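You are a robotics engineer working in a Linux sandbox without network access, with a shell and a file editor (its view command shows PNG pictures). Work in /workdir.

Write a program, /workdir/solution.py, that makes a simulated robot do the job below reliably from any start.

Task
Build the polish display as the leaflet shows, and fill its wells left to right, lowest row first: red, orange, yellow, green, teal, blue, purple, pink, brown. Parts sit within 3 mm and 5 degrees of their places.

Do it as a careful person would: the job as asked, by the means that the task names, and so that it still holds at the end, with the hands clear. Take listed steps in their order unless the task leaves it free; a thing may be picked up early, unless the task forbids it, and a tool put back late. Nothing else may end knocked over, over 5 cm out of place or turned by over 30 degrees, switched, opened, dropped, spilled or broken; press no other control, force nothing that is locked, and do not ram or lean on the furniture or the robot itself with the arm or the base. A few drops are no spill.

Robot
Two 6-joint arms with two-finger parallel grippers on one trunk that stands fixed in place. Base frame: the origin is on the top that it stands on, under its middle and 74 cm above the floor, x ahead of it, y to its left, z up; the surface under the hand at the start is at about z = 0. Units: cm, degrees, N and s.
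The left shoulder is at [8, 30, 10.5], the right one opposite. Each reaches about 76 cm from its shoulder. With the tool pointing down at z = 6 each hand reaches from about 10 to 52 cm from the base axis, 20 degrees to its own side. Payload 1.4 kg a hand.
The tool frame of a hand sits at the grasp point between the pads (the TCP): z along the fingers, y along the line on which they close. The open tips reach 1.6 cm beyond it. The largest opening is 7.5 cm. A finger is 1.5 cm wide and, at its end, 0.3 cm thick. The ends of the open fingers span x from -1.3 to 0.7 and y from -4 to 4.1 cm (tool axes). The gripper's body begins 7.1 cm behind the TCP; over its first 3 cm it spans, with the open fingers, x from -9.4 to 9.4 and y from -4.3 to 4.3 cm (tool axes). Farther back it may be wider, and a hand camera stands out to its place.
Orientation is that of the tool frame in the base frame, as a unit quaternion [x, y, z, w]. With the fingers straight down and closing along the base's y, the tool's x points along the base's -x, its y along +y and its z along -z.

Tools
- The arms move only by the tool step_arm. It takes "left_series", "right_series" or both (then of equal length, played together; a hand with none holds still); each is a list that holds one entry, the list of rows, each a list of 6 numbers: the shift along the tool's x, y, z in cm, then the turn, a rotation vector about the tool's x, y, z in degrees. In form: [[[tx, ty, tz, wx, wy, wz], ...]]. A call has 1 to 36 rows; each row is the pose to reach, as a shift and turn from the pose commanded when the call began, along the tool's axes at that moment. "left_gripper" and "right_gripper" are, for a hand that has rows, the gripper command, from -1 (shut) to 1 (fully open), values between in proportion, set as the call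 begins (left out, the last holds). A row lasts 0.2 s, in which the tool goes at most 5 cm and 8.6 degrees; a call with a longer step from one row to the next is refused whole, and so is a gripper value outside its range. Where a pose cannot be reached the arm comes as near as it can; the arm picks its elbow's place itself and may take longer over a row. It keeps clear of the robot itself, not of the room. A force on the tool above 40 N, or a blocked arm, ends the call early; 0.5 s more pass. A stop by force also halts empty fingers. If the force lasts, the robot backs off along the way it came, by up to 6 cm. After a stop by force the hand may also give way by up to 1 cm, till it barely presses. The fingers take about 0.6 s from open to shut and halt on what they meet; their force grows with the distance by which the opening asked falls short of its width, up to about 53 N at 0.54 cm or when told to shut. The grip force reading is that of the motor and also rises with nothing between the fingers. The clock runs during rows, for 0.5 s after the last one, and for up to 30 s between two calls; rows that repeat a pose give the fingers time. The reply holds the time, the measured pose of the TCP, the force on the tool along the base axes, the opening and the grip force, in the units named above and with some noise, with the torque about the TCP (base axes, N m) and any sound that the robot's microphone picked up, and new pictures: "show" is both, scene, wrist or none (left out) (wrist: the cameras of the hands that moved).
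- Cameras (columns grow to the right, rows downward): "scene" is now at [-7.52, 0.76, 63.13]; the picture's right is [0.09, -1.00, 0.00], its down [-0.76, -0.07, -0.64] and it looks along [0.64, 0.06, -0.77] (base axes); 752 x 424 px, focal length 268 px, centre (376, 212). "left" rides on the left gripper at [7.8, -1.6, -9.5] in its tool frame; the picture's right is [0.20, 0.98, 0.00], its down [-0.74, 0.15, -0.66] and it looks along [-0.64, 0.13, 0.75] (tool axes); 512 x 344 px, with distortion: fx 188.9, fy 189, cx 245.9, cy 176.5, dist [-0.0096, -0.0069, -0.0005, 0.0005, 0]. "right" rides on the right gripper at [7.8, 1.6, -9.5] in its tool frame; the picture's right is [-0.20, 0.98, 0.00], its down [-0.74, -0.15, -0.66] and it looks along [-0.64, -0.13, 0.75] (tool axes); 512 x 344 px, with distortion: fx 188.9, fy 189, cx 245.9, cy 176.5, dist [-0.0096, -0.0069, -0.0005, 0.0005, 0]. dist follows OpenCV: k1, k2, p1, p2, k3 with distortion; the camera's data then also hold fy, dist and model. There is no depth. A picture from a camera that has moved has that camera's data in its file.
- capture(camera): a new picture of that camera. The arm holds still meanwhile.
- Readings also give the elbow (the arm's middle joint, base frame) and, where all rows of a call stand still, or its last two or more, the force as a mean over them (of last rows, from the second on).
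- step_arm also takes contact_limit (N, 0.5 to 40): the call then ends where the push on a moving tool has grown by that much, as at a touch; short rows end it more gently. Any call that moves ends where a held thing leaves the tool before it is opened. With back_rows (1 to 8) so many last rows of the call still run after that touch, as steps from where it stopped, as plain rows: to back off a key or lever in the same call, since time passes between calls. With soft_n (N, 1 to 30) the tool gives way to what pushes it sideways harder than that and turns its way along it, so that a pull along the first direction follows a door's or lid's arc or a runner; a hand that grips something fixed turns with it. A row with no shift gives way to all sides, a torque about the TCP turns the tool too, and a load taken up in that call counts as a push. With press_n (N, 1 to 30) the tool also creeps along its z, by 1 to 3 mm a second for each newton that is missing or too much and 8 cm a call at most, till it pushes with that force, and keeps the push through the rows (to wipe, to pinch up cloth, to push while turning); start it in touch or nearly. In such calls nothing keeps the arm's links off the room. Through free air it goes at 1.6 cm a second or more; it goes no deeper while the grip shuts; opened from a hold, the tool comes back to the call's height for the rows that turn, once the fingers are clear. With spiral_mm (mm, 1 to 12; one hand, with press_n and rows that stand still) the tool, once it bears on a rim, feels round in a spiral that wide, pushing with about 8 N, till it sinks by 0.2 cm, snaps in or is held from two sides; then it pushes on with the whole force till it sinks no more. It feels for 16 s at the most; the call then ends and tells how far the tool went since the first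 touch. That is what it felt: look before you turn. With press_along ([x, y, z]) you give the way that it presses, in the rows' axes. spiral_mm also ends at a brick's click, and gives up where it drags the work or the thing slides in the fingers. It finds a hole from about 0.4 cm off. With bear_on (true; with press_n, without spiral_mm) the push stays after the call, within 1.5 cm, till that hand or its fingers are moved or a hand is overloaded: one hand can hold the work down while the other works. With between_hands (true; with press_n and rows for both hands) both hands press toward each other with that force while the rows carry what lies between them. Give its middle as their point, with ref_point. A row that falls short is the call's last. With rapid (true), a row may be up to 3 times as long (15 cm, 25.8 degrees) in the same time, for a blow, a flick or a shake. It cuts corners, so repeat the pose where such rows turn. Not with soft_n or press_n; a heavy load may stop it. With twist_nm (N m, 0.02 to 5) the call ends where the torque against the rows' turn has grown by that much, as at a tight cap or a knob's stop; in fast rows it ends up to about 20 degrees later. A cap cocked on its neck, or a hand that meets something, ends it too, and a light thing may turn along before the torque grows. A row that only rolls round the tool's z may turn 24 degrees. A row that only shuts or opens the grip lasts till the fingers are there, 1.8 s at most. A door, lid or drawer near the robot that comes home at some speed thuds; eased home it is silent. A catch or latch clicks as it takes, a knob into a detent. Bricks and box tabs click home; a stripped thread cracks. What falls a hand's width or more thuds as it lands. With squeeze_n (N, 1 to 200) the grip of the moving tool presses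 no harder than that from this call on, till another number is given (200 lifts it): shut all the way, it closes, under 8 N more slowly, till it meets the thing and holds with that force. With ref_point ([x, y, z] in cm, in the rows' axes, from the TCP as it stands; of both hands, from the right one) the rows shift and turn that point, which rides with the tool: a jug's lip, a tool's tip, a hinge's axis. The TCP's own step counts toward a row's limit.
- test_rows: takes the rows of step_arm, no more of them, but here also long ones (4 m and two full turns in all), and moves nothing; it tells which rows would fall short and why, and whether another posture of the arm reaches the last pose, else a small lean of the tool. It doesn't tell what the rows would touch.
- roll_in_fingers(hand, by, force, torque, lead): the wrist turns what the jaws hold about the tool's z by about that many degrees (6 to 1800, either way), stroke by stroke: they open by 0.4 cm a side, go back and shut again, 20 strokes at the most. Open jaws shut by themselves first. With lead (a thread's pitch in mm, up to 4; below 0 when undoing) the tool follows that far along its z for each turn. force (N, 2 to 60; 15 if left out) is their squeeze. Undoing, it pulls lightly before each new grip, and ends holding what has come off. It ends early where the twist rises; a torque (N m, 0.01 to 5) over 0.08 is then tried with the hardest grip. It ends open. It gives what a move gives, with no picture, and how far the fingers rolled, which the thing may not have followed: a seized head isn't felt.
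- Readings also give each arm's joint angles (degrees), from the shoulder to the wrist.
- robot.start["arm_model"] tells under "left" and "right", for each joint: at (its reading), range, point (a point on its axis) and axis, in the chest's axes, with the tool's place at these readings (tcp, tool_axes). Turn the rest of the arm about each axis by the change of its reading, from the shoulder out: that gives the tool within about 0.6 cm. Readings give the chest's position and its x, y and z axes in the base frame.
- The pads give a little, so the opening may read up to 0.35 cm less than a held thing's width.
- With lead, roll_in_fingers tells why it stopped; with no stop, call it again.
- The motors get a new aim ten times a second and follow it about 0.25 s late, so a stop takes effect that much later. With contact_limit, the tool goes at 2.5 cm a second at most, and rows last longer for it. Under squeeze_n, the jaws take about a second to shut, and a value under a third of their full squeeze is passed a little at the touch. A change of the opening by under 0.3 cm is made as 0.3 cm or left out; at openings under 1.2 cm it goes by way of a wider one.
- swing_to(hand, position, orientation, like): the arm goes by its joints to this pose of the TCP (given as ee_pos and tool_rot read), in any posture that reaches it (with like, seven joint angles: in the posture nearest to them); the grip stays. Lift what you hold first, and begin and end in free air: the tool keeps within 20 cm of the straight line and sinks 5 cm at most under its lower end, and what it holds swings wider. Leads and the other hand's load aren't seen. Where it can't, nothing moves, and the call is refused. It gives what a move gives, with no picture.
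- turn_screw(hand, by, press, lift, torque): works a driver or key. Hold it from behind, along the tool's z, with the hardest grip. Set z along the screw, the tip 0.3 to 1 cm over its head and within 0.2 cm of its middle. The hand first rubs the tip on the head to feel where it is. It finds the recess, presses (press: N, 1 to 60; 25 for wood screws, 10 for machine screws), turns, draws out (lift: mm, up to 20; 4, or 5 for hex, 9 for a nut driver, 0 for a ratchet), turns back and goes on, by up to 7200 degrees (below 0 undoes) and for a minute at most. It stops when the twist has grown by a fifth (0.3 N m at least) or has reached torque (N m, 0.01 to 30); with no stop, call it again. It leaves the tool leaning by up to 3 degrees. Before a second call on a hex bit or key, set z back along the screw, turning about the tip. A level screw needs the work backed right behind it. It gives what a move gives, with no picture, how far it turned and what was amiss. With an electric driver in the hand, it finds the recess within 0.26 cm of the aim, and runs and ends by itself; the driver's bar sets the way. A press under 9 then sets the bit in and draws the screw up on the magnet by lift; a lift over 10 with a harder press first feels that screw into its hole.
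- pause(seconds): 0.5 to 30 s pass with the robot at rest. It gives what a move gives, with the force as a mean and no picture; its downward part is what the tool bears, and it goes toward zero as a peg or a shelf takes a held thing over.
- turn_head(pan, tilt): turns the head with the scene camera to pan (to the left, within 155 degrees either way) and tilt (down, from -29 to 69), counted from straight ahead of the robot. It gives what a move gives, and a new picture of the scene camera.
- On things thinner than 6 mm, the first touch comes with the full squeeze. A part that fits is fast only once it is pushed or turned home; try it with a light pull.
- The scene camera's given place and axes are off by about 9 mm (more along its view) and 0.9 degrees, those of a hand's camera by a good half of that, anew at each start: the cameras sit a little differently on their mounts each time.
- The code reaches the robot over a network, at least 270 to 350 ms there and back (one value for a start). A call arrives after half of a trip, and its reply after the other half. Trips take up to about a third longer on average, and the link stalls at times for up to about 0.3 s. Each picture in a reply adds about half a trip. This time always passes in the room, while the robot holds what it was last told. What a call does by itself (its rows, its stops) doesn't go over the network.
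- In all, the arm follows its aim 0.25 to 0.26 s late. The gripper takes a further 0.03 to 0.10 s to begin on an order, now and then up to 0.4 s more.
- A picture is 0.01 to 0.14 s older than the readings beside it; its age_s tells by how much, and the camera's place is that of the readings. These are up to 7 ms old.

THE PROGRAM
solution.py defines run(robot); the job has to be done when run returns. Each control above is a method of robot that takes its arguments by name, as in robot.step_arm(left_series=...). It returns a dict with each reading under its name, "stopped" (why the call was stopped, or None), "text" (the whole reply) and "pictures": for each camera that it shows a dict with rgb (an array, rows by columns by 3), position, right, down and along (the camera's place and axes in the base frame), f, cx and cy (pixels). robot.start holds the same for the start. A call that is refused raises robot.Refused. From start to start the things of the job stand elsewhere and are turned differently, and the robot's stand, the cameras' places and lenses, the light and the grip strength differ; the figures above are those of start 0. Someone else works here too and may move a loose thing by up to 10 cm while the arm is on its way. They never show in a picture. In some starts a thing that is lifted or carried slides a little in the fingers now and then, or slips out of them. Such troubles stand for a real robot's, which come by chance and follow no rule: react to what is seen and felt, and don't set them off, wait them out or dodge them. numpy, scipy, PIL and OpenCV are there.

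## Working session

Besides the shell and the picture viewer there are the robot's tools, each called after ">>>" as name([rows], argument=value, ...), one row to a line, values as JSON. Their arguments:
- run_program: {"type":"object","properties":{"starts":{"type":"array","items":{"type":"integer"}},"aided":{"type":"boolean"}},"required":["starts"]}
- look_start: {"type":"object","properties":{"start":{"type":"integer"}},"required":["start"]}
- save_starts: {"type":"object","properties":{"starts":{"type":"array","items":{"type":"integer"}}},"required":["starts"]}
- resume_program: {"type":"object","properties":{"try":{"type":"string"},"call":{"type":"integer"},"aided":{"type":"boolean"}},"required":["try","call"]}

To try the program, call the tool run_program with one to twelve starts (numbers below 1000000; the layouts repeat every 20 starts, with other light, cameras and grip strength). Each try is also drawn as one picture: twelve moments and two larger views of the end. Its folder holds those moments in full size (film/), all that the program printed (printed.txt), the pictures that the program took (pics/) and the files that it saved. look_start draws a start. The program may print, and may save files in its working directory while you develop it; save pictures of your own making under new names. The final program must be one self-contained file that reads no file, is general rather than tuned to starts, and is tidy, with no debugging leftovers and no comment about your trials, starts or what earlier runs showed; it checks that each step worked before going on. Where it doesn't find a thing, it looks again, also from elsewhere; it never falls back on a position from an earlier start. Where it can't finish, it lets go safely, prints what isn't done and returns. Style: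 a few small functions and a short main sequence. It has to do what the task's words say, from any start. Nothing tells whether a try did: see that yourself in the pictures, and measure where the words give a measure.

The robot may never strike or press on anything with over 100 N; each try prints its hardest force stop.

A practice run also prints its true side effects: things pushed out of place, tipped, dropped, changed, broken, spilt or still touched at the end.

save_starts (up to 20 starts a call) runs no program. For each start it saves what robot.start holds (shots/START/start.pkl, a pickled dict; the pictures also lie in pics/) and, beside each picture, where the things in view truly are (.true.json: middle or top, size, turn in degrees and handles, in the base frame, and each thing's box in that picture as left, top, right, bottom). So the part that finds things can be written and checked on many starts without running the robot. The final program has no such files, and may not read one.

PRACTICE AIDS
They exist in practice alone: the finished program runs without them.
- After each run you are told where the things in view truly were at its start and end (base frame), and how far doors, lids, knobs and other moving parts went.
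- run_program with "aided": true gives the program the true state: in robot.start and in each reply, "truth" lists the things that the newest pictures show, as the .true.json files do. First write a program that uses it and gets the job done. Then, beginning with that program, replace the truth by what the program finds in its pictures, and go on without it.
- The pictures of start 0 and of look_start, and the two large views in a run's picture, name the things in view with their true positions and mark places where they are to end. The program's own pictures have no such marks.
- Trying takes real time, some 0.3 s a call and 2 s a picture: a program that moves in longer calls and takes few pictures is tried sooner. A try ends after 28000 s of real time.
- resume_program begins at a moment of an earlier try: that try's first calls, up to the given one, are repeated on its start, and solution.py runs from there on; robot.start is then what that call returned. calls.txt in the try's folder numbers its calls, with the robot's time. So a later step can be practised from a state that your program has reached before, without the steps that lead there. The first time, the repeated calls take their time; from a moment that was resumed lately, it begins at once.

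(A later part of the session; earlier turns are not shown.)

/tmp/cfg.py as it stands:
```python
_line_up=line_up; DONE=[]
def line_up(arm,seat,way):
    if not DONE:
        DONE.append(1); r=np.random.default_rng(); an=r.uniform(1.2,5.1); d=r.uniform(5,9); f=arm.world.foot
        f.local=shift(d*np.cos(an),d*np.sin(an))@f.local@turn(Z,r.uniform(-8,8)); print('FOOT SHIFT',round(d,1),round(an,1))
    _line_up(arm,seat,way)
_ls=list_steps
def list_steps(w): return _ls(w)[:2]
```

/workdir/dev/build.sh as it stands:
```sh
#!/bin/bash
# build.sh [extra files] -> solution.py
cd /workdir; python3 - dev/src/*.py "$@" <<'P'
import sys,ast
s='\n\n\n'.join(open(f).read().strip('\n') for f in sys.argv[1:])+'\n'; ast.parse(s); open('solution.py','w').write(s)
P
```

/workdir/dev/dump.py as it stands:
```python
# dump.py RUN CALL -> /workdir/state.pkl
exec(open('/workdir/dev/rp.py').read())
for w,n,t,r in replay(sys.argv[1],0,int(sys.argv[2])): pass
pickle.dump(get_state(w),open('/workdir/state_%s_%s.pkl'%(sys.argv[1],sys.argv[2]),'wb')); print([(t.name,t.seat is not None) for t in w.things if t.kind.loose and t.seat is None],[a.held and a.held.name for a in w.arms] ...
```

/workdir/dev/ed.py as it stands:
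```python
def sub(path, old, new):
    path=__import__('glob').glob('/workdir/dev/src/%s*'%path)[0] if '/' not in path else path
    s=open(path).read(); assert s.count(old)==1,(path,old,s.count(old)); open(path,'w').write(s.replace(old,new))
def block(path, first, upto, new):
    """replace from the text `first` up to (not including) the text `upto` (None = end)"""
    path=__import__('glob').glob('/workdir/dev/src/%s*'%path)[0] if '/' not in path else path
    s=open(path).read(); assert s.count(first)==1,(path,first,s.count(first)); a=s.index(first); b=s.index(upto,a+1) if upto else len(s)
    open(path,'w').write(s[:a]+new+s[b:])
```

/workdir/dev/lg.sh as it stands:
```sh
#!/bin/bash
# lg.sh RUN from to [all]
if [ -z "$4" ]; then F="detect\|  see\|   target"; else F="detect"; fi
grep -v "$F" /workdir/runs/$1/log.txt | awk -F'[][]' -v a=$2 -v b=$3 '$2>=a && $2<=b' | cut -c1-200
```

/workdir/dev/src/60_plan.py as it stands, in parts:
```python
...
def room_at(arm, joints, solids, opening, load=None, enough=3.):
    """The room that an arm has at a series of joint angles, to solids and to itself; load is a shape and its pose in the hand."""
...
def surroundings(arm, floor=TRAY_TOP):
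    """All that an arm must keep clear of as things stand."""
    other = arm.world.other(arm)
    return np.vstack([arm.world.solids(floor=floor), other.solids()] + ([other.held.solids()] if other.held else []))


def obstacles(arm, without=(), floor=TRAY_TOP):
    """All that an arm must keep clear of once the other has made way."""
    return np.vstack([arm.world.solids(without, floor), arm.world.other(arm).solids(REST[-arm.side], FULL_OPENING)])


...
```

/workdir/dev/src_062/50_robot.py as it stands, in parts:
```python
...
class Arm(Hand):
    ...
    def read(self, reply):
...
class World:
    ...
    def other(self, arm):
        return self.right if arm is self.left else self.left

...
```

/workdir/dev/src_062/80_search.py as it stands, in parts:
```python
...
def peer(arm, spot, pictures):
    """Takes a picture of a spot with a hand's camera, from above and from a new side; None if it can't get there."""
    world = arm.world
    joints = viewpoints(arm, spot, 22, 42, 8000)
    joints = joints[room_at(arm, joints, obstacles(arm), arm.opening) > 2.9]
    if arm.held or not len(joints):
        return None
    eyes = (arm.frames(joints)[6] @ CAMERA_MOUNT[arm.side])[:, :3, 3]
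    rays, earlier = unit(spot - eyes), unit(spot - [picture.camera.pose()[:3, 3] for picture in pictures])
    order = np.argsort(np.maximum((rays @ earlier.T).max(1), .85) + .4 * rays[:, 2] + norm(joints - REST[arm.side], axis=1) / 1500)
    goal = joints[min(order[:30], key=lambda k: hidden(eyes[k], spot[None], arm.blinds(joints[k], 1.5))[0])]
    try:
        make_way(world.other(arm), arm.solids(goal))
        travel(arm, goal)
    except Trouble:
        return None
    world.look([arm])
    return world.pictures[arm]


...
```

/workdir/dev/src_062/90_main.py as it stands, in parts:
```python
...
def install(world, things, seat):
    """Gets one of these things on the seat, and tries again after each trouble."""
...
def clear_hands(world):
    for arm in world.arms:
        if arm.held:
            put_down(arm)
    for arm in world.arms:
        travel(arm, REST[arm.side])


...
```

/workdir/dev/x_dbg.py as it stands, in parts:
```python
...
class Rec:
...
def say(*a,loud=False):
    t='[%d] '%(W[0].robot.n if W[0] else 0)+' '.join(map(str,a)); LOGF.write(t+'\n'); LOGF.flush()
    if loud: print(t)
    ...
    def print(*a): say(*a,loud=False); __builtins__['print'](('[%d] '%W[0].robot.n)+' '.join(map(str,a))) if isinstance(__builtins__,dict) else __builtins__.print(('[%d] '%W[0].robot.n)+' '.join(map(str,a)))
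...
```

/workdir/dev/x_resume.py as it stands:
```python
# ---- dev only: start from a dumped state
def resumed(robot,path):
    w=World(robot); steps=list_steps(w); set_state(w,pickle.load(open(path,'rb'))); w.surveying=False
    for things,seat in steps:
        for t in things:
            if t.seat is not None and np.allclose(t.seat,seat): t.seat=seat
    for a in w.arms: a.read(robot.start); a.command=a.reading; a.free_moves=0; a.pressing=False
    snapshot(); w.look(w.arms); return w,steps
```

```bash
cd /workdir; rm state_055*; python3 dev/dump.py 062_start167 140 | cut -c1-200; cat > dev/x_res2.py <<'E'
def _run(robot):
    w,steps=resumed(robot,PATH)
    try:
        for things,seat in steps:
            if things[0].kind not in SKIP: install(w,things,seat)
    except Trouble as e: print('Giving up',e)
    clear_hands(w)
E
cat >> dev/x_dbg.py <<'E'
_find_route=find_route
def find_route(arm,goal,opening,margin,slide):
    t0=time.time(); r=_find_route(arm,goal,opening,margin,slide)
    if arm.held or not r: say('  route',arm.name,arm.held and arm.held.name,margin,slide,r and len(r),'%.1fs'%(time.time()-t0))
    return r
E
echo "PATH='/workdir/state_062_start167_140.pkl'; SKIP=[BOTTLES]" > /tmp/cfg.py; dev/build.sh dev/x_dbg.py dev/state.py dev/x_resume.py dev/x_res2.py /tmp/cfg.py; head -c 1500 dev/state.py
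```

```text
[('shelf', False), ('rail', False), ('red bottle', False), ('orange bottle', False), ('yellow bottle', False), ('green bottle', False), ('teal bottle', False), ('blue bottle', False), ('purple bottle'
# ---- dev only: restoring a World from a snapshot (needs src)
import pickle
KINDS=dict(LEAFLETS=LEAFLETS,FEET=FEET,PANELS=PANELS,SHELVES=SHELVES,RAILS=RAILS,HEADERS=HEADERS,BOTTLES=BOTTLES)
def objs(w): return [w,w.ground,w.neck,w.head,w.filter,w.robot]+[x for a in w.arms for x in (a,a.stand,a.mount,a.camera)]+w.things
def enc_(w,x):
    for i,o in enumerate(objs(w)):
        if o is x: return ('@obj',i)
    for n,k in KINDS.items():
        if x is k: return ('@kind',n)
        if x is k.shape: return ('@shape',n)
    if isinstance(x,Picture): return None
    if isinstance(x,dict): return {a:enc_(w,b) for a,b in x.items() if a not in ('pictures','blocks','lens')}
    if isinstance(x,(list,tuple)): return type(x)(enc_(w,b) for b in x)
    return x.copy() if isinstance(x,(np.ndarray,np.void)) else x
def dec(w,x):
    if isinstance(x,tuple) and len(x)==2 and isinstance(x[0],str) and x[0][:1]=='@':
        return objs(w)[x[1]] if x[0]=='@obj' else KINDS[x[1]] if x[0]=='@kind' else KINDS[x[1]].shape
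    if isinstance(x,dict): return {a:dec(w,b) for a,b in x.items() if a!='lens'}
    if isinstance(x,(list,tuple)): return type(x)(dec(w,b) for b in x)
    return x.copy() if isinstance(x,np.ndarray) else x
def get_state(w): return [enc_(w,vars(o)) if o is not w.robot else None for o in objs(w)]
def set_state(w,S):
    D=[dec(w,s) for s in S]
    for o,d in zip(objs(w),D):
        if d is not None: vars(o).update(d)
```

>>> resume_program(try="062_start167", call=140, aided=true)

```text
start 167: the program ran to its end; ended at 990 s after 165 calls; force stops 0; side effects: none; picture: runs/063_start167/film.png
truly, at the start (base frame, cm): marble display foot middle [35.5, 14.3, 0.9], turned -90.0 degrees; stepped side panel middle [34.0, 53.3, 11.0], turned -91.0 degrees; stepped side panel middle [33.9, 47.9, 11.0], turned -91.0 degrees; white display shelf middle [33.5, 32.7, 1.6], turned -1.0 degrees; square red gel bottle middle [37.3, -19.2, 4.0], turned -90.0 degrees; square orange gel bottle middle [32.1, -25.4, 4.0], turned -90.0 degrees; square yellow gel bottle middle [55.2, -28.9, 1.2], turned -89.0 degrees; white display shelf middle [36.3, -3.9, 1.6], turned -167.0 degrees; square green gel bottle middle [43.8, -26.9, 4.0], turned 70.0 degrees; square teal gel bottle middle [16.8, -14.2, 3.2], turned -61.0 degrees; square blue gel bottle middle [42.5, -19.2, 4.0], turned -90.0 degrees; white display shelf middle [37.3, -12.2, 1.6], turned 0.0 degrees; square purple gel bottle middle [37.3, -25.4, 4.0], turned -90.0 degrees; square pink gel bottle middle [32.1, -19.2, 4.0], turned -90.0 degrees; square brown gel bottle middle [9.2, -16.8, 3.2], turned 40.0 degrees; gold front rail middle [36.0, 37.6, 1.7], turned 175.0 degrees
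truly, at the end (base frame, cm): marble display foot middle [35.5, 14.3, 0.9], turned -90.0 degrees; stepped side panel middle [35.5, 5.5, 10.6], turned -90.0 degrees; stepped side panel middle [35.6, 23.1, 10.6], turned -90.0 degrees; white display shelf middle [40.6, 14.3, 11.8], turned -90.0 degrees; white display shelf middle [35.6, 14.3, 8.3], turned -90.0 degrees; white display shelf middle [30.6, 14.3, 4.8], turned 90.0 degrees; gold front rail middle [27.1, 14.4, 3.5], turned 90.0 degrees; pink header sign middle [43.9, 14.3, 21.2], turned 90.0 degrees; left polish display parts board middle [33.8, 42.8, 1.3], turned -91.0 degrees
[8] Trying again: that grip no longer fits the shelf.
[19] Trying again: the fingers met something at the shelf.
[27] Trying again: the rail has to make way for the shelf.
[46] Trying again: the shelf slipped out of the fingers.
[163] HEADER off [-0.   0.   0.1] 0.0 0
[163] seated 7 misses 4 clock 986.3 real 439 MB 570
```

```bash
cd /workdir; dev/lg.sh 063_start167 0 170 | grep -v "plan_pick None" | cut -c1-150 | grep -v misfit | head -90
```

```text
[1]   -> plan_pick left 4.2/0@(-0.0,2.6,1.9) 0s
[1] close_in left shelf 4.2/0@(-0.0,2.6,1.9)
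[8]   !! close_in that grip no longer fits the shelf
[8] Trying again: that grip no longer fits the shelf.
[8]   -> plan_pick left 4.2/0@(-0.0,9.7,2.1) 1s
[8] close_in left shelf 4.2/0@(-0.0,9.7,2.1)
[19]   !! close_in the fingers met something at the shelf
[19] Trying again: the fingers met something at the shelf.
[19]   -> plan_pick left 4.2/0@(-0.0,2.6,1.9) 0s
[19]   -> plan_pick left 1.6/15@(-0.0,-9.4,2.2) 0s
[19] close_in left rail 1.6/15@(-0.0,-9.4,2.2)
[26]   -> close_in w 1.54 err [-0.04 -0.   -0.12  0.37 -0.09 -0.09] T[35.9, 34.5, 1.8] y173 t4 d[-0.61  0.72 -0.04] t5 6s
[27] Trying again: the rail has to make way for the shelf.
[27] put_down left
[29]   route left rail 2.5 3.5 5 0.3s
[35] STOP stopped in row 5 (left hand): the force on the tool changed by as much as was asked; the c
[37]   -> plan_pick left 4.2/0@(-0.0,2.6,1.9) 0s
[37] close_in left shelf 4.2/0@(-0.0,2.6,1.9)
[45]   -> close_in w 4.16 err [-0.01  0.11 -0.03  0.01  0.26  0.15] T[33.4, 31.9, 1.6] y-7 t0 d[-0.46  0.56 -0.11] t1 7s
[46] STOP stopped in row 4 (left hand): the held thing left the tool; the commanded pose is now the 
[46] Trying again: the shelf slipped out of the fingers.
[46] search
[52]   -> plan_pick left 4.2/15@(0.0,-0.3,1.9) 0s
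[52] close_in left shelf 4.2/15@(0.0,-0.3,1.9)
[59]   -> close_in w 4.16 err [ 0.17 -0.16 -0.02  0.04  0.05 -0.18] T[33.2, 31.7, 1.6] y-7 t0 d[-0.4   0.85 -0.02] t1 7s
[60] search
[67]   route right None 2.5 0 None 0.0s
[67]   route right None 1.2 0 None 0.0s
[67]   route right None 0.6 0 None 0.0s
[67]   route right None 2.5 0 None 0.0s
[67]   route right None 1.2 0 None 0.0s
[67]   route right None 0.6 0 None 0.0s
[72]   route right None 2.5 0 None 0.0s
[72]   route right None 1.2 0 None 0.0s
[72]   route right None 0.6 0 None 0.0s
[72]   route right None 2.5 0 None 0.0s
[72]   route right None 1.2 0 None 0.0s
[72]   route right None 0.6 0 None 0.0s
[72]   route right None 2.5 0 None 0.0s
[72]   route right None 1.2 0 None 0.0s
[72]   route right None 0.6 0 None 0.0s
[72]   route right None 2.5 0 None 0.0s
[72]   route right None 1.2 0 None 0.0s
[72]   route right None 0.6 0 None 0.0s
[74]   route right None 2.5 0 None 0.0s
[74]   route right None 1.2 0 None 0.0s
[74]   route right None 0.6 0 None 0.0s
[74]   route right None 2.5 0 None 0.0s
[74]   route right None 1.2 0 None 0.0s
[74]   route right None 0.6 0 None 0.0s
[76]   route right None 2.5 0 None 0.0s
[76]   route right None 1.2 0 None 0.0s
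[76]   route right None 0.6 0 None 0.0s
[76]   route right None 2.5 0 None 0.0s
[76]   route right None 1.2 0 None 0.0s
[76]   route right None 0.6 0 None 0.0s
[76]   route right None 2.5 0 None 0.0s
[76]   route right None 1.2 0 None 0.0s
[76]   route right None 0.6 0 None 0.0s
[76]   route right None 2.5 0 None 0.0s
[76]   route right None 1.2 0 None 0.0s
[76]   route right None 0.6 0 None 0.0s
[81] insert left shelf
[83]   route left shelf 2.5 3.5 5 0.2s
[97]   -> confirm OK 1s
[97]   -> plan_pick left 1.6/0@(-0.0,0.0,2.2) 0s
[97] close_in left rail 1.6/0@(-0.0,0.0,2.2)
[108]   -> close_in w 1.54 err [ 0.09 -0.02  0.18  0.15 -0.35  0.31] T[17.3, 14.0, 0.9] y87 t0 d[-0.29  0.29  0.2 ] t0 8s
[109] insert left rail
[109]   route left rail 2.5 3.5 3 0.0s
[121]   -> confirm OK 1s
[121] search
[127]   -> plan_pick left 3.6/90@(1.3,-0.0,1.8) 1s
[127] close_in left header 3.6/90@(1.3,-0.0,1.8)
[134]   -> close_in w 3.54 err [-0.02  0.03 -0.06  0.31 -0.07 -0.12] - 7s
[135] find_underside header
[136]   route left header 2.5 3.5 4 0.2s
[140]   -> hole_darkness 0.060356796 7s
[141]   route left header 2.5 3.5 4 0.1s
[145]   -> hole_darkness 0.7838059 7s
[145] insert left header
[145]   route left header 2.5 3.5 3 0.0s
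[161]   -> confirm OK 1s
[163] HEADER off [-0.   0.   0.1] 0.0 0
[163] seated 7 misses 4 clock 986.3 real 439 MB 570
```

```bash
cd /workdir; cat > /tmp/e1.py <<'E'
exec(open('/workdir/dev/ed.py').read())
sub('80','''    joints = joints[room_at(arm, joints, obstacles(arm), arm.opening) > 2.9]
    if arm.held''','''    joints = joints[room_at(arm, joints, surroundings(arm) if world.other(arm).held else obstacles(arm), arm.opening) > 2.9]
    if arm.held''')
E
python3 /tmp/e1.py; rm -f state_0*; dev/build.sh dev/x_dbg.py
```

```text
(no output)
```

>>> run_program(starts=[167,160,165,171], aided=true)

```text
start 167: the program ran to its end; ended at 1576 s after 549 calls; force stops 0; side effects: none; picture: runs/064_start167/film.png
truly, at the start (base frame, cm): marble display foot middle [35.5, 14.3, 0.9], turned -90.0 degrees; stepped side panel middle [34.0, 53.3, 11.0], turned -91.0 degrees; stepped side panel middle [33.9, 47.9, 11.0], turned -91.0 degrees; white display shelf middle [33.5, 32.7, 1.6], turned -1.0 degrees; square red gel bottle middle [37.3, -19.2, 4.0], turned -90.0 degrees; square orange gel bottle middle [32.1, -25.4, 4.0], turned -90.0 degrees; square yellow gel bottle middle [55.2, -28.9, 1.2], turned -89.0 degrees; white display shelf middle [36.3, -3.9, 1.6], turned -167.0 degrees; square green gel bottle middle [43.8, -26.9, 4.0], turned 70.0 degrees; square teal gel bottle middle [16.8, -14.2, 3.2], turned -61.0 degrees; square blue gel bottle middle [42.5, -19.2, 4.0], turned -90.0 degrees; white display shelf middle [37.3, -12.2, 1.6], turned 0.0 degrees; square purple gel bottle middle [37.3, -25.4, 4.0], turned -90.0 degrees; square pink gel bottle middle [32.1, -19.2, 4.0], turned -90.0 degrees; square brown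 gel bottle middle [9.2, -16.8, 3.2], turned 40.0 degrees; gold front rail middle [36.0, 37.6, 1.7], turned 175.0 degrees
truly, at the end (base frame, cm): marble display foot middle [35.5, 14.3, 0.9], turned -90.0 degrees; stepped side panel middle [35.5, 5.5, 10.6], turned -90.0 degrees; stepped side panel middle [35.6, 23.1, 10.6], turned -90.0 degrees; white display shelf middle [40.7, 14.2, 11.8], turned -90.0 degrees; square red gel bottle middle [30.7, 19.5, 7.8], turned 0.0 degrees; square orange gel bottle middle [30.6, 14.3, 7.8], turned 0.0 degrees; square yellow gel bottle middle [30.6, 9.1, 7.8], turned 0.0 degrees; white display shelf middle [35.7, 14.3, 8.3], turned -90.0 degrees; square green gel bottle middle [35.7, 19.5, 11.3], turned 90.0 degrees; square teal gel bottle middle [35.7, 14.3, 11.3], turned 1.0 degrees; square blue gel bottle middle [35.6, 9.1, 11.3], turned 0.0 degrees; white display shelf middle [30.6, 14.3, 4.8], turned 89.0 degrees; square purple gel bottle middle [40.7, 19.4, 14.8], turned 0.0 degrees; square pink gel bottle middle [40.7, 14.2, 14.8], turned -1.0 degrees; square brown gel bottle middle [40.7, 9.0, 14.8], turned 179.0 degrees; gold front rail middle [27.1, 14.3, 3.5], turned 90.0 degrees
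[211] Trying again: the red bottle did not go in.
[337] Trying again: the teal bottle slid in the fingers.
[544] The display is built and filled.
[546] seated 16 misses 2 clock 1574.3 real 886 MB 452

start 160: the program ran to its end; ended at 1335 s after 474 calls; force stops 0; side effects: none; picture: runs/064_start160/film.png
truly, at the start (base frame, cm): marble display foot middle [34.3, 9.0, 0.9], turned -90.0 degrees; stepped side panel middle [30.6, 47.5, 11.0], turned -94.0 degrees; stepped side panel middle [30.3, 42.1, 11.0], turned -94.0 degrees; white display shelf middle [29.3, 27.0, 1.6], turned -4.0 degrees; square red gel bottle middle [37.3, -24.2, 4.0], turned -90.0 degrees; square orange gel bottle middle [30.6, -31.0, 4.0], turned -173.0 degrees; square yellow gel bottle middle [49.8, -25.0, 4.0], turned 151.0 degrees; white display shelf middle [37.3, -10.0, 1.6], turned 0.0 degrees; square green gel bottle middle [39.4, -30.3, 4.0], turned -123.0 degrees; square teal gel bottle middle [16.5, -13.1, 3.2], turned -173.0 degrees; square blue gel bottle middle [42.5, -24.2, 4.0], turned -90.0 degrees; white display shelf middle [39.1, -17.8, 1.6], turned 2.0 degrees; square purple gel bottle middle [53.3, -38.4, 1.3], turned -118.0 degrees; square pink gel bottle middle [32.1, -24.2, 4.0], turned -90.0 degrees; square brown gel bottle middle [24.7, -20.2, 4.0], turned 47.0 degrees; gold front rail middle [29.7, 32.5, 1.7], turned -4.0 degrees
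truly, at the end (base frame, cm): marble display foot middle [34.3, 9.0, 0.9], turned -90.0 degrees; stepped side panel middle [34.3, 0.2, 10.6], turned -90.0 degrees; stepped side panel middle [34.3, 17.8, 10.6], turned -90.0 degrees; white display shelf middle [39.4, 9.0, 11.8], turned -90.0 degrees; square red gel bottle middle [29.5, 14.2, 7.8], turned 0.0 degrees; square orange gel bottle middle [29.4, 9.0, 7.8], turned -90.0 degrees; square yellow gel bottle middle [29.4, 3.8, 7.8], turned -89.0 degrees; white display shelf middle [34.4, 9.0, 8.3], turned 90.0 degrees; square green gel bottle middle [34.4, 14.2, 11.3], turned -90.0 degrees; square teal gel bottle middle [34.4, 9.0, 11.3], turned -89.0 degrees; square blue gel bottle middle [34.4, 3.8, 11.3], turned 0.0 degrees; white display shelf middle [29.4, 9.0, 4.8], turned 90.0 degrees; square purple gel bottle middle [39.4, 14.2, 14.8], turned 0.0 degrees; square pink gel bottle middle [39.5, 8.9, 14.8], turned 0.0 degrees; square brown gel bottle middle [39.5, 3.8, 14.8], turned 91.0 degrees; gold front rail middle [25.9, 9.0, 3.5], turned -90.0 degrees
[469] The display is built and filled.
[471] seated 16 misses 0 clock 1333.4 real 768 MB 424

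start 165: the program ran to its end; ended at 1701 s after 580 calls; force stops 0; side effects: none; picture: runs/064_start165/film.png
truly, at the start (base frame, cm): marble display foot middle [35.3, 1.4, 0.9], turned -88.0 degrees; stepped side panel middle [35.7, 45.6, 11.0], turned -87.0 degrees; stepped side panel middle [35.9, 40.2, 11.0], turned -87.0 degrees; white display shelf middle [28.9, 25.6, 1.6], turned -178.0 degrees; square red gel bottle middle [36.9, -29.4, 4.0], turned -87.0 degrees; square orange gel bottle middle [32.0, -35.8, 4.0], turned -87.0 degrees; square yellow gel bottle middle [54.8, -29.5, 1.3], turned -97.0 degrees; white display shelf middle [36.3, -15.2, 1.6], turned 3.0 degrees; square green gel bottle middle [47.7, -42.7, 1.3], turned 178.0 degrees; square teal gel bottle middle [15.9, -20.3, 3.2], turned 164.0 degrees; square blue gel bottle middle [44.7, -29.9, 4.0], turned -103.0 degrees; white display shelf middle [36.6, -22.4, 1.6], turned 3.0 degrees; square purple gel bottle middle [37.2, -35.6, 4.0], turned -87.0 degrees; square pink gel bottle middle [31.7, -29.6, 4.0], turned -87.0 degrees; square brown gel bottle middle [17.9, -33.1, 3.2], turned -118.0 degrees; gold front rail middle [36.4, 30.6, 1.7], turned 3.0 degrees
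truly, at the end (base frame, cm): marble display foot middle [35.3, 1.4, 0.9], turned -88.0 degrees; stepped side panel middle [35.6, -7.4, 10.6], turned -88.0 degrees; stepped side panel middle [35.0, 10.2, 10.6], turned -88.0 degrees; white display shelf middle [40.4, 1.6, 11.8], turned 92.0 degrees; square red gel bottle middle [30.3, 6.4, 7.8], turned 2.0 degrees; square orange gel bottle middle [30.5, 1.2, 7.8], turned 2.0 degrees; square yellow gel bottle middle [30.6, -4.0, 7.8], turned 3.0 degrees; white display shelf middle [35.4, 1.4, 8.3], turned 92.0 degrees; square green gel bottle middle [35.2, 6.6, 11.3], turned 93.0 degrees; square teal gel bottle middle [35.4, 1.4, 11.3], turned -87.0 degrees; square blue gel bottle middle [35.7, -3.8, 11.3], turned -88.0 degrees; white display shelf middle [30.4, 1.2, 4.8], turned 92.0 degrees; square purple gel bottle middle [40.2, 6.7, 14.8], turned 2.0 degrees; square pink gel bottle middle [40.4, 1.5, 14.8], turned -87.0 degrees; square brown gel bottle middle [40.6, -3.6, 14.8], turned 3.0 degrees; pink header sign middle [43.7, 1.7, 21.2], turned -88.0 degrees
[146] Trying again: the shelf slipped out of the fingers.
[222] Trying again: the fingers met something at the rail.
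[236] Trying again: the rail slipped out of the fingers.
[578] The display is built and filled.
[578] HEADER off [0.01 0.01 0.1 ] 0.0 0
[578] seated 16 misses 3 clock 1697.1 real 990 MB 592

start 171: the program ran to its end; ended at 1368 s after 489 calls; force stops 0; side effects: none; picture: runs/064_start171/film.png
truly, at the start (base frame, cm): marble display foot middle [36.6, 14.2, 0.9], turned -88.0 degrees; stepped side panel middle [37.3, 54.0, 11.0], turned -90.0 degrees; stepped side panel middle [37.3, 48.6, 11.0], turned -90.0 degrees; white display shelf middle [29.1, 32.6, 1.6], turned -13.0 degrees; square red gel bottle middle [35.9, -18.2, 4.0], turned -93.0 degrees; square orange gel bottle middle [30.3, -24.1, 4.0], turned -93.0 degrees; square yellow gel bottle middle [47.4, -29.3, 3.2], turned 90.0 degrees; white display shelf middle [36.8, -4.1, 1.6], turned -3.0 degrees; square green gel bottle middle [55.6, -13.9, 1.3], turned 93.0 degrees; square teal gel bottle middle [29.6, -31.1, 3.2], turned 27.0 degrees; square blue gel bottle middle [46.2, -22.6, 4.0], turned -164.0 degrees; white display shelf middle [36.3, -11.2, 1.6], turned -3.0 degrees; square purple gel bottle middle [35.5, -24.4, 4.0], turned -93.0 degrees; square pink gel bottle middle [30.2, -16.7, 4.0], turned -160.0 degrees; square brown gel bottle middle [18.2, -13.9, 3.2], turned -163.0 degrees; gold front rail middle [37.3, 39.0, 1.7], turned 0.0 degrees
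truly, at the end (base frame, cm): marble display foot middle [36.6, 14.2, 0.9], turned -88.0 degrees; stepped side panel middle [37.0, 5.4, 10.6], turned -88.0 degrees; stepped side panel middle [36.4, 23.0, 10.6], turned -88.0 degrees; white display shelf middle [41.8, 14.4, 11.8], turned -88.0 degrees; square red gel bottle middle [31.6, 19.2, 7.8], turned 2.0 degrees; white display shelf middle [36.8, 14.2, 8.3], turned -88.0 degrees; square green gel bottle middle [36.6, 19.4, 11.3], turned -178.0 degrees; square teal gel bottle middle [36.8, 14.2, 11.3], turned 92.0 degrees; square purple gel bottle middle [41.6, 19.6, 14.8], turned 2.0 degrees; square pink gel bottle middle [41.8, 14.3, 14.8], turned -88.0 degrees; square brown gel bottle middle [42.0, 9.2, 14.8], turned -87.0 degrees; pink header sign middle [45.1, 14.4, 21.2], turned -88.0 degrees; left polish display parts board middle [37.3, 43.2, 1.3], turned -90.0 degrees
[487] The display is built and filled.
[487] HEADER off [ 0.1 -0.1  0.1] 0.0 0
[487] seated 16 misses 0 clock 1364.2 real 777 MB 447
```

```bash
cd /workdir; cp -r dev/src dev/src_064; cat runs/064_*/log.txt | grep " route " | grep -v " None [0-9.]* 0 " | awk '{k=$(NF-3)" "$(NF-2)" "($(NF-1)=="None"?"fail":"ok"); c[k]++; t[k]+=$NF} END{for(k in c) print k,c[k],t[k]}'; dev/lg.sh 064_start165 138 250 | grep -v "plan_pick None" | cut -c1-150 | head -60
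```

```text
2.5 3.5 fail 1 1.6
2.5 3.5 ok 81 9
1.2 2 ok 1 0
[144]   -> close_in w 4.14 err [ 0.   -0.08  0.11 -0.11  0.06  0.03] T[36.2, -15.3, 1.6] y3 t0 d[ 0.3   0.05 -0.05] t0 8s
[145] insert right shelf
[145]   route right shelf 2.5 3.5 4 0.2s
[146] STOP stopped in row 1 (right hand): the held thing left the tool; the commanded pose is now the
[146]   !! insert the shelf slipped out of the fingers
[146] Trying again: the shelf slipped out of the fingers.
[146] search
[152]   -> plan_pick right 4.2/15@(0.0,-0.3,2.1) 0s
[152] close_in right shelf 4.2/15@(0.0,-0.3,2.1)
[159]   -> close_in w 4.14 err [-0.03  0.   -0.16 -0.22  0.01 -0.01] T[36.1, -15.3, 1.6] y3 t0 d[ 0.22 -0.05 -0.07] t0 9s
[160] insert right shelf
[160]   route right shelf 2.5 3.5 4 0.2s
[174]   -> misfit [0.07 0.13 1.82] [ 0.07  0.19  0.03  0.11 -1.81 -0.1 ] T[35.4, 1.6, 8.4] y92 t1 d[ 0.27 -0.11 -0.11] t1 0s
[177]   -> misfit [ 0.03 -0.02  0.12] [ 0.02  0.02 -0.03 -0.03 -0.07 -0.09] T[35.4, 1.4, 8.3] y92 t0 d[ 0.25 -0.07 -0.07] t0 0s
[177]   -> confirm OK 1s
[177]   -> plan_pick left 4.2/15@(-0.0,2.9,2.1) 0s
[177] close_in left shelf 4.2/15@(-0.0,2.9,2.1)
[190]   -> close_in w 4.16 err [-0.05 -0.06 -0.   -0.01 -0.1  -0.27] T[28.9, 25.6, 1.6] y-178 t0 d[ 0.24 -0.03 -0.04] t0 9s
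[191] insert left shelf
[193]   route left shelf 2.5 3.5 5 0.1s
[207]   -> misfit [0.09 0.11 1.38] [ 0.06 -0.05  0.   -0.43 -1.31 -0.02] T[40.4, 1.6, 11.8] y92 t1 d[ 0.27 -0.14 -0.05] t1 0s
[210]   -> misfit [0.03 0.03 0.17] [ 0.01 -0.   -0.   -0.16 -0.06 -0.01] T[40.4, 1.6, 11.8] y92 t0 d[ 0.23 -0.1  -0.05] t0 0s
[210]   -> confirm OK 2s
[210]   -> plan_pick left 1.6/15@(0.0,-0.3,2.2) 0s
[210] close_in left rail 1.6/15@(0.0,-0.3,2.2)
[222]   !! close_in the fingers met something at the rail
[222] Trying again: the fingers met something at the rail.
[222]   -> plan_pick left 1.6/15@(0.0,-0.3,1.9) 0s
[222] close_in left rail 1.6/15@(0.0,-0.3,1.9)
[233]   -> close_in w 1.54 err [ 0.24 -0.02 -0.26  0.29  0.29  0.13] T[36.4, 30.6, 1.7] y3 t0 d[ 1.08  0.05 -0.34] t1 9s
[234] insert left rail
[235]   route left rail 2.5 3.5 5 0.1s
[236] STOP stopped in row 5 (left hand): the held thing left the tool; the commanded pose is now the 
[236]   !! insert the rail slipped out of the fingers
[236] Trying again: the rail slipped out of the fingers.
[236] search
[242]   -> plan_pick left 1.6/30@(-0.0,0.6,2.0) 0s
[242] close_in left rail 1.6/30@(-0.0,0.6,2.0)
```

View /workdir/runs/064_start160/film.png

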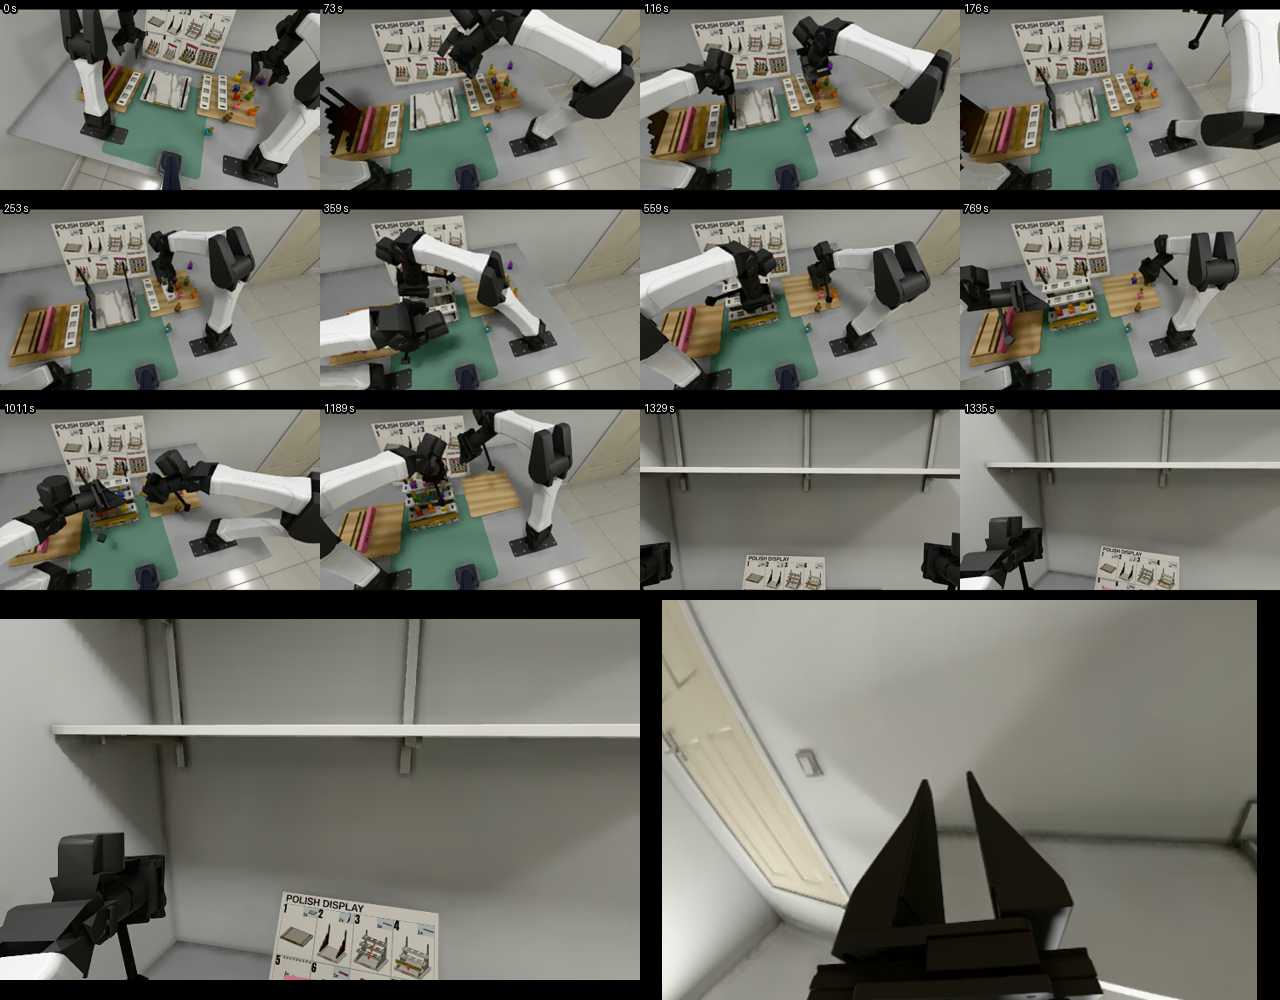

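```bash
cd /workdir; ls dev/src; wc -l dev/src/*; cat dev/build.sh; diff -rq dev/src dev/src_064
```

```text
10_poses.py
20_shapes.py
25_kinds.py
30_vision.py
40_world.py
50_robot.py
60_plan.py
65_grips.py
70_skills.py
80_search.py
90_main.py
   124 dev/src/10_poses.py
   161 dev/src/20_shapes.py
   115 dev/src/25_kinds.py
   210 dev/src/30_vision.py
   204 dev/src/40_world.py
   252 dev/src/50_robot.py
   172 dev/src/60_plan.py
   158 dev/src/65_grips.py
   273 dev/src/70_skills.py
   210 dev/src/80_search.py
    67 dev/src/90_main.py
  1946 total
#!/bin/bash
# build.sh [extra files] -> solution.py
cd /workdir; python3 - dev/src/*.py "$@" <<'P'
import sys,ast
s='\n\n\n'.join(open(f).read().strip('\n') for f in sys.argv[1:])+'\n'; ast.parse(s); open('solution.py','w').write(s)
P
```

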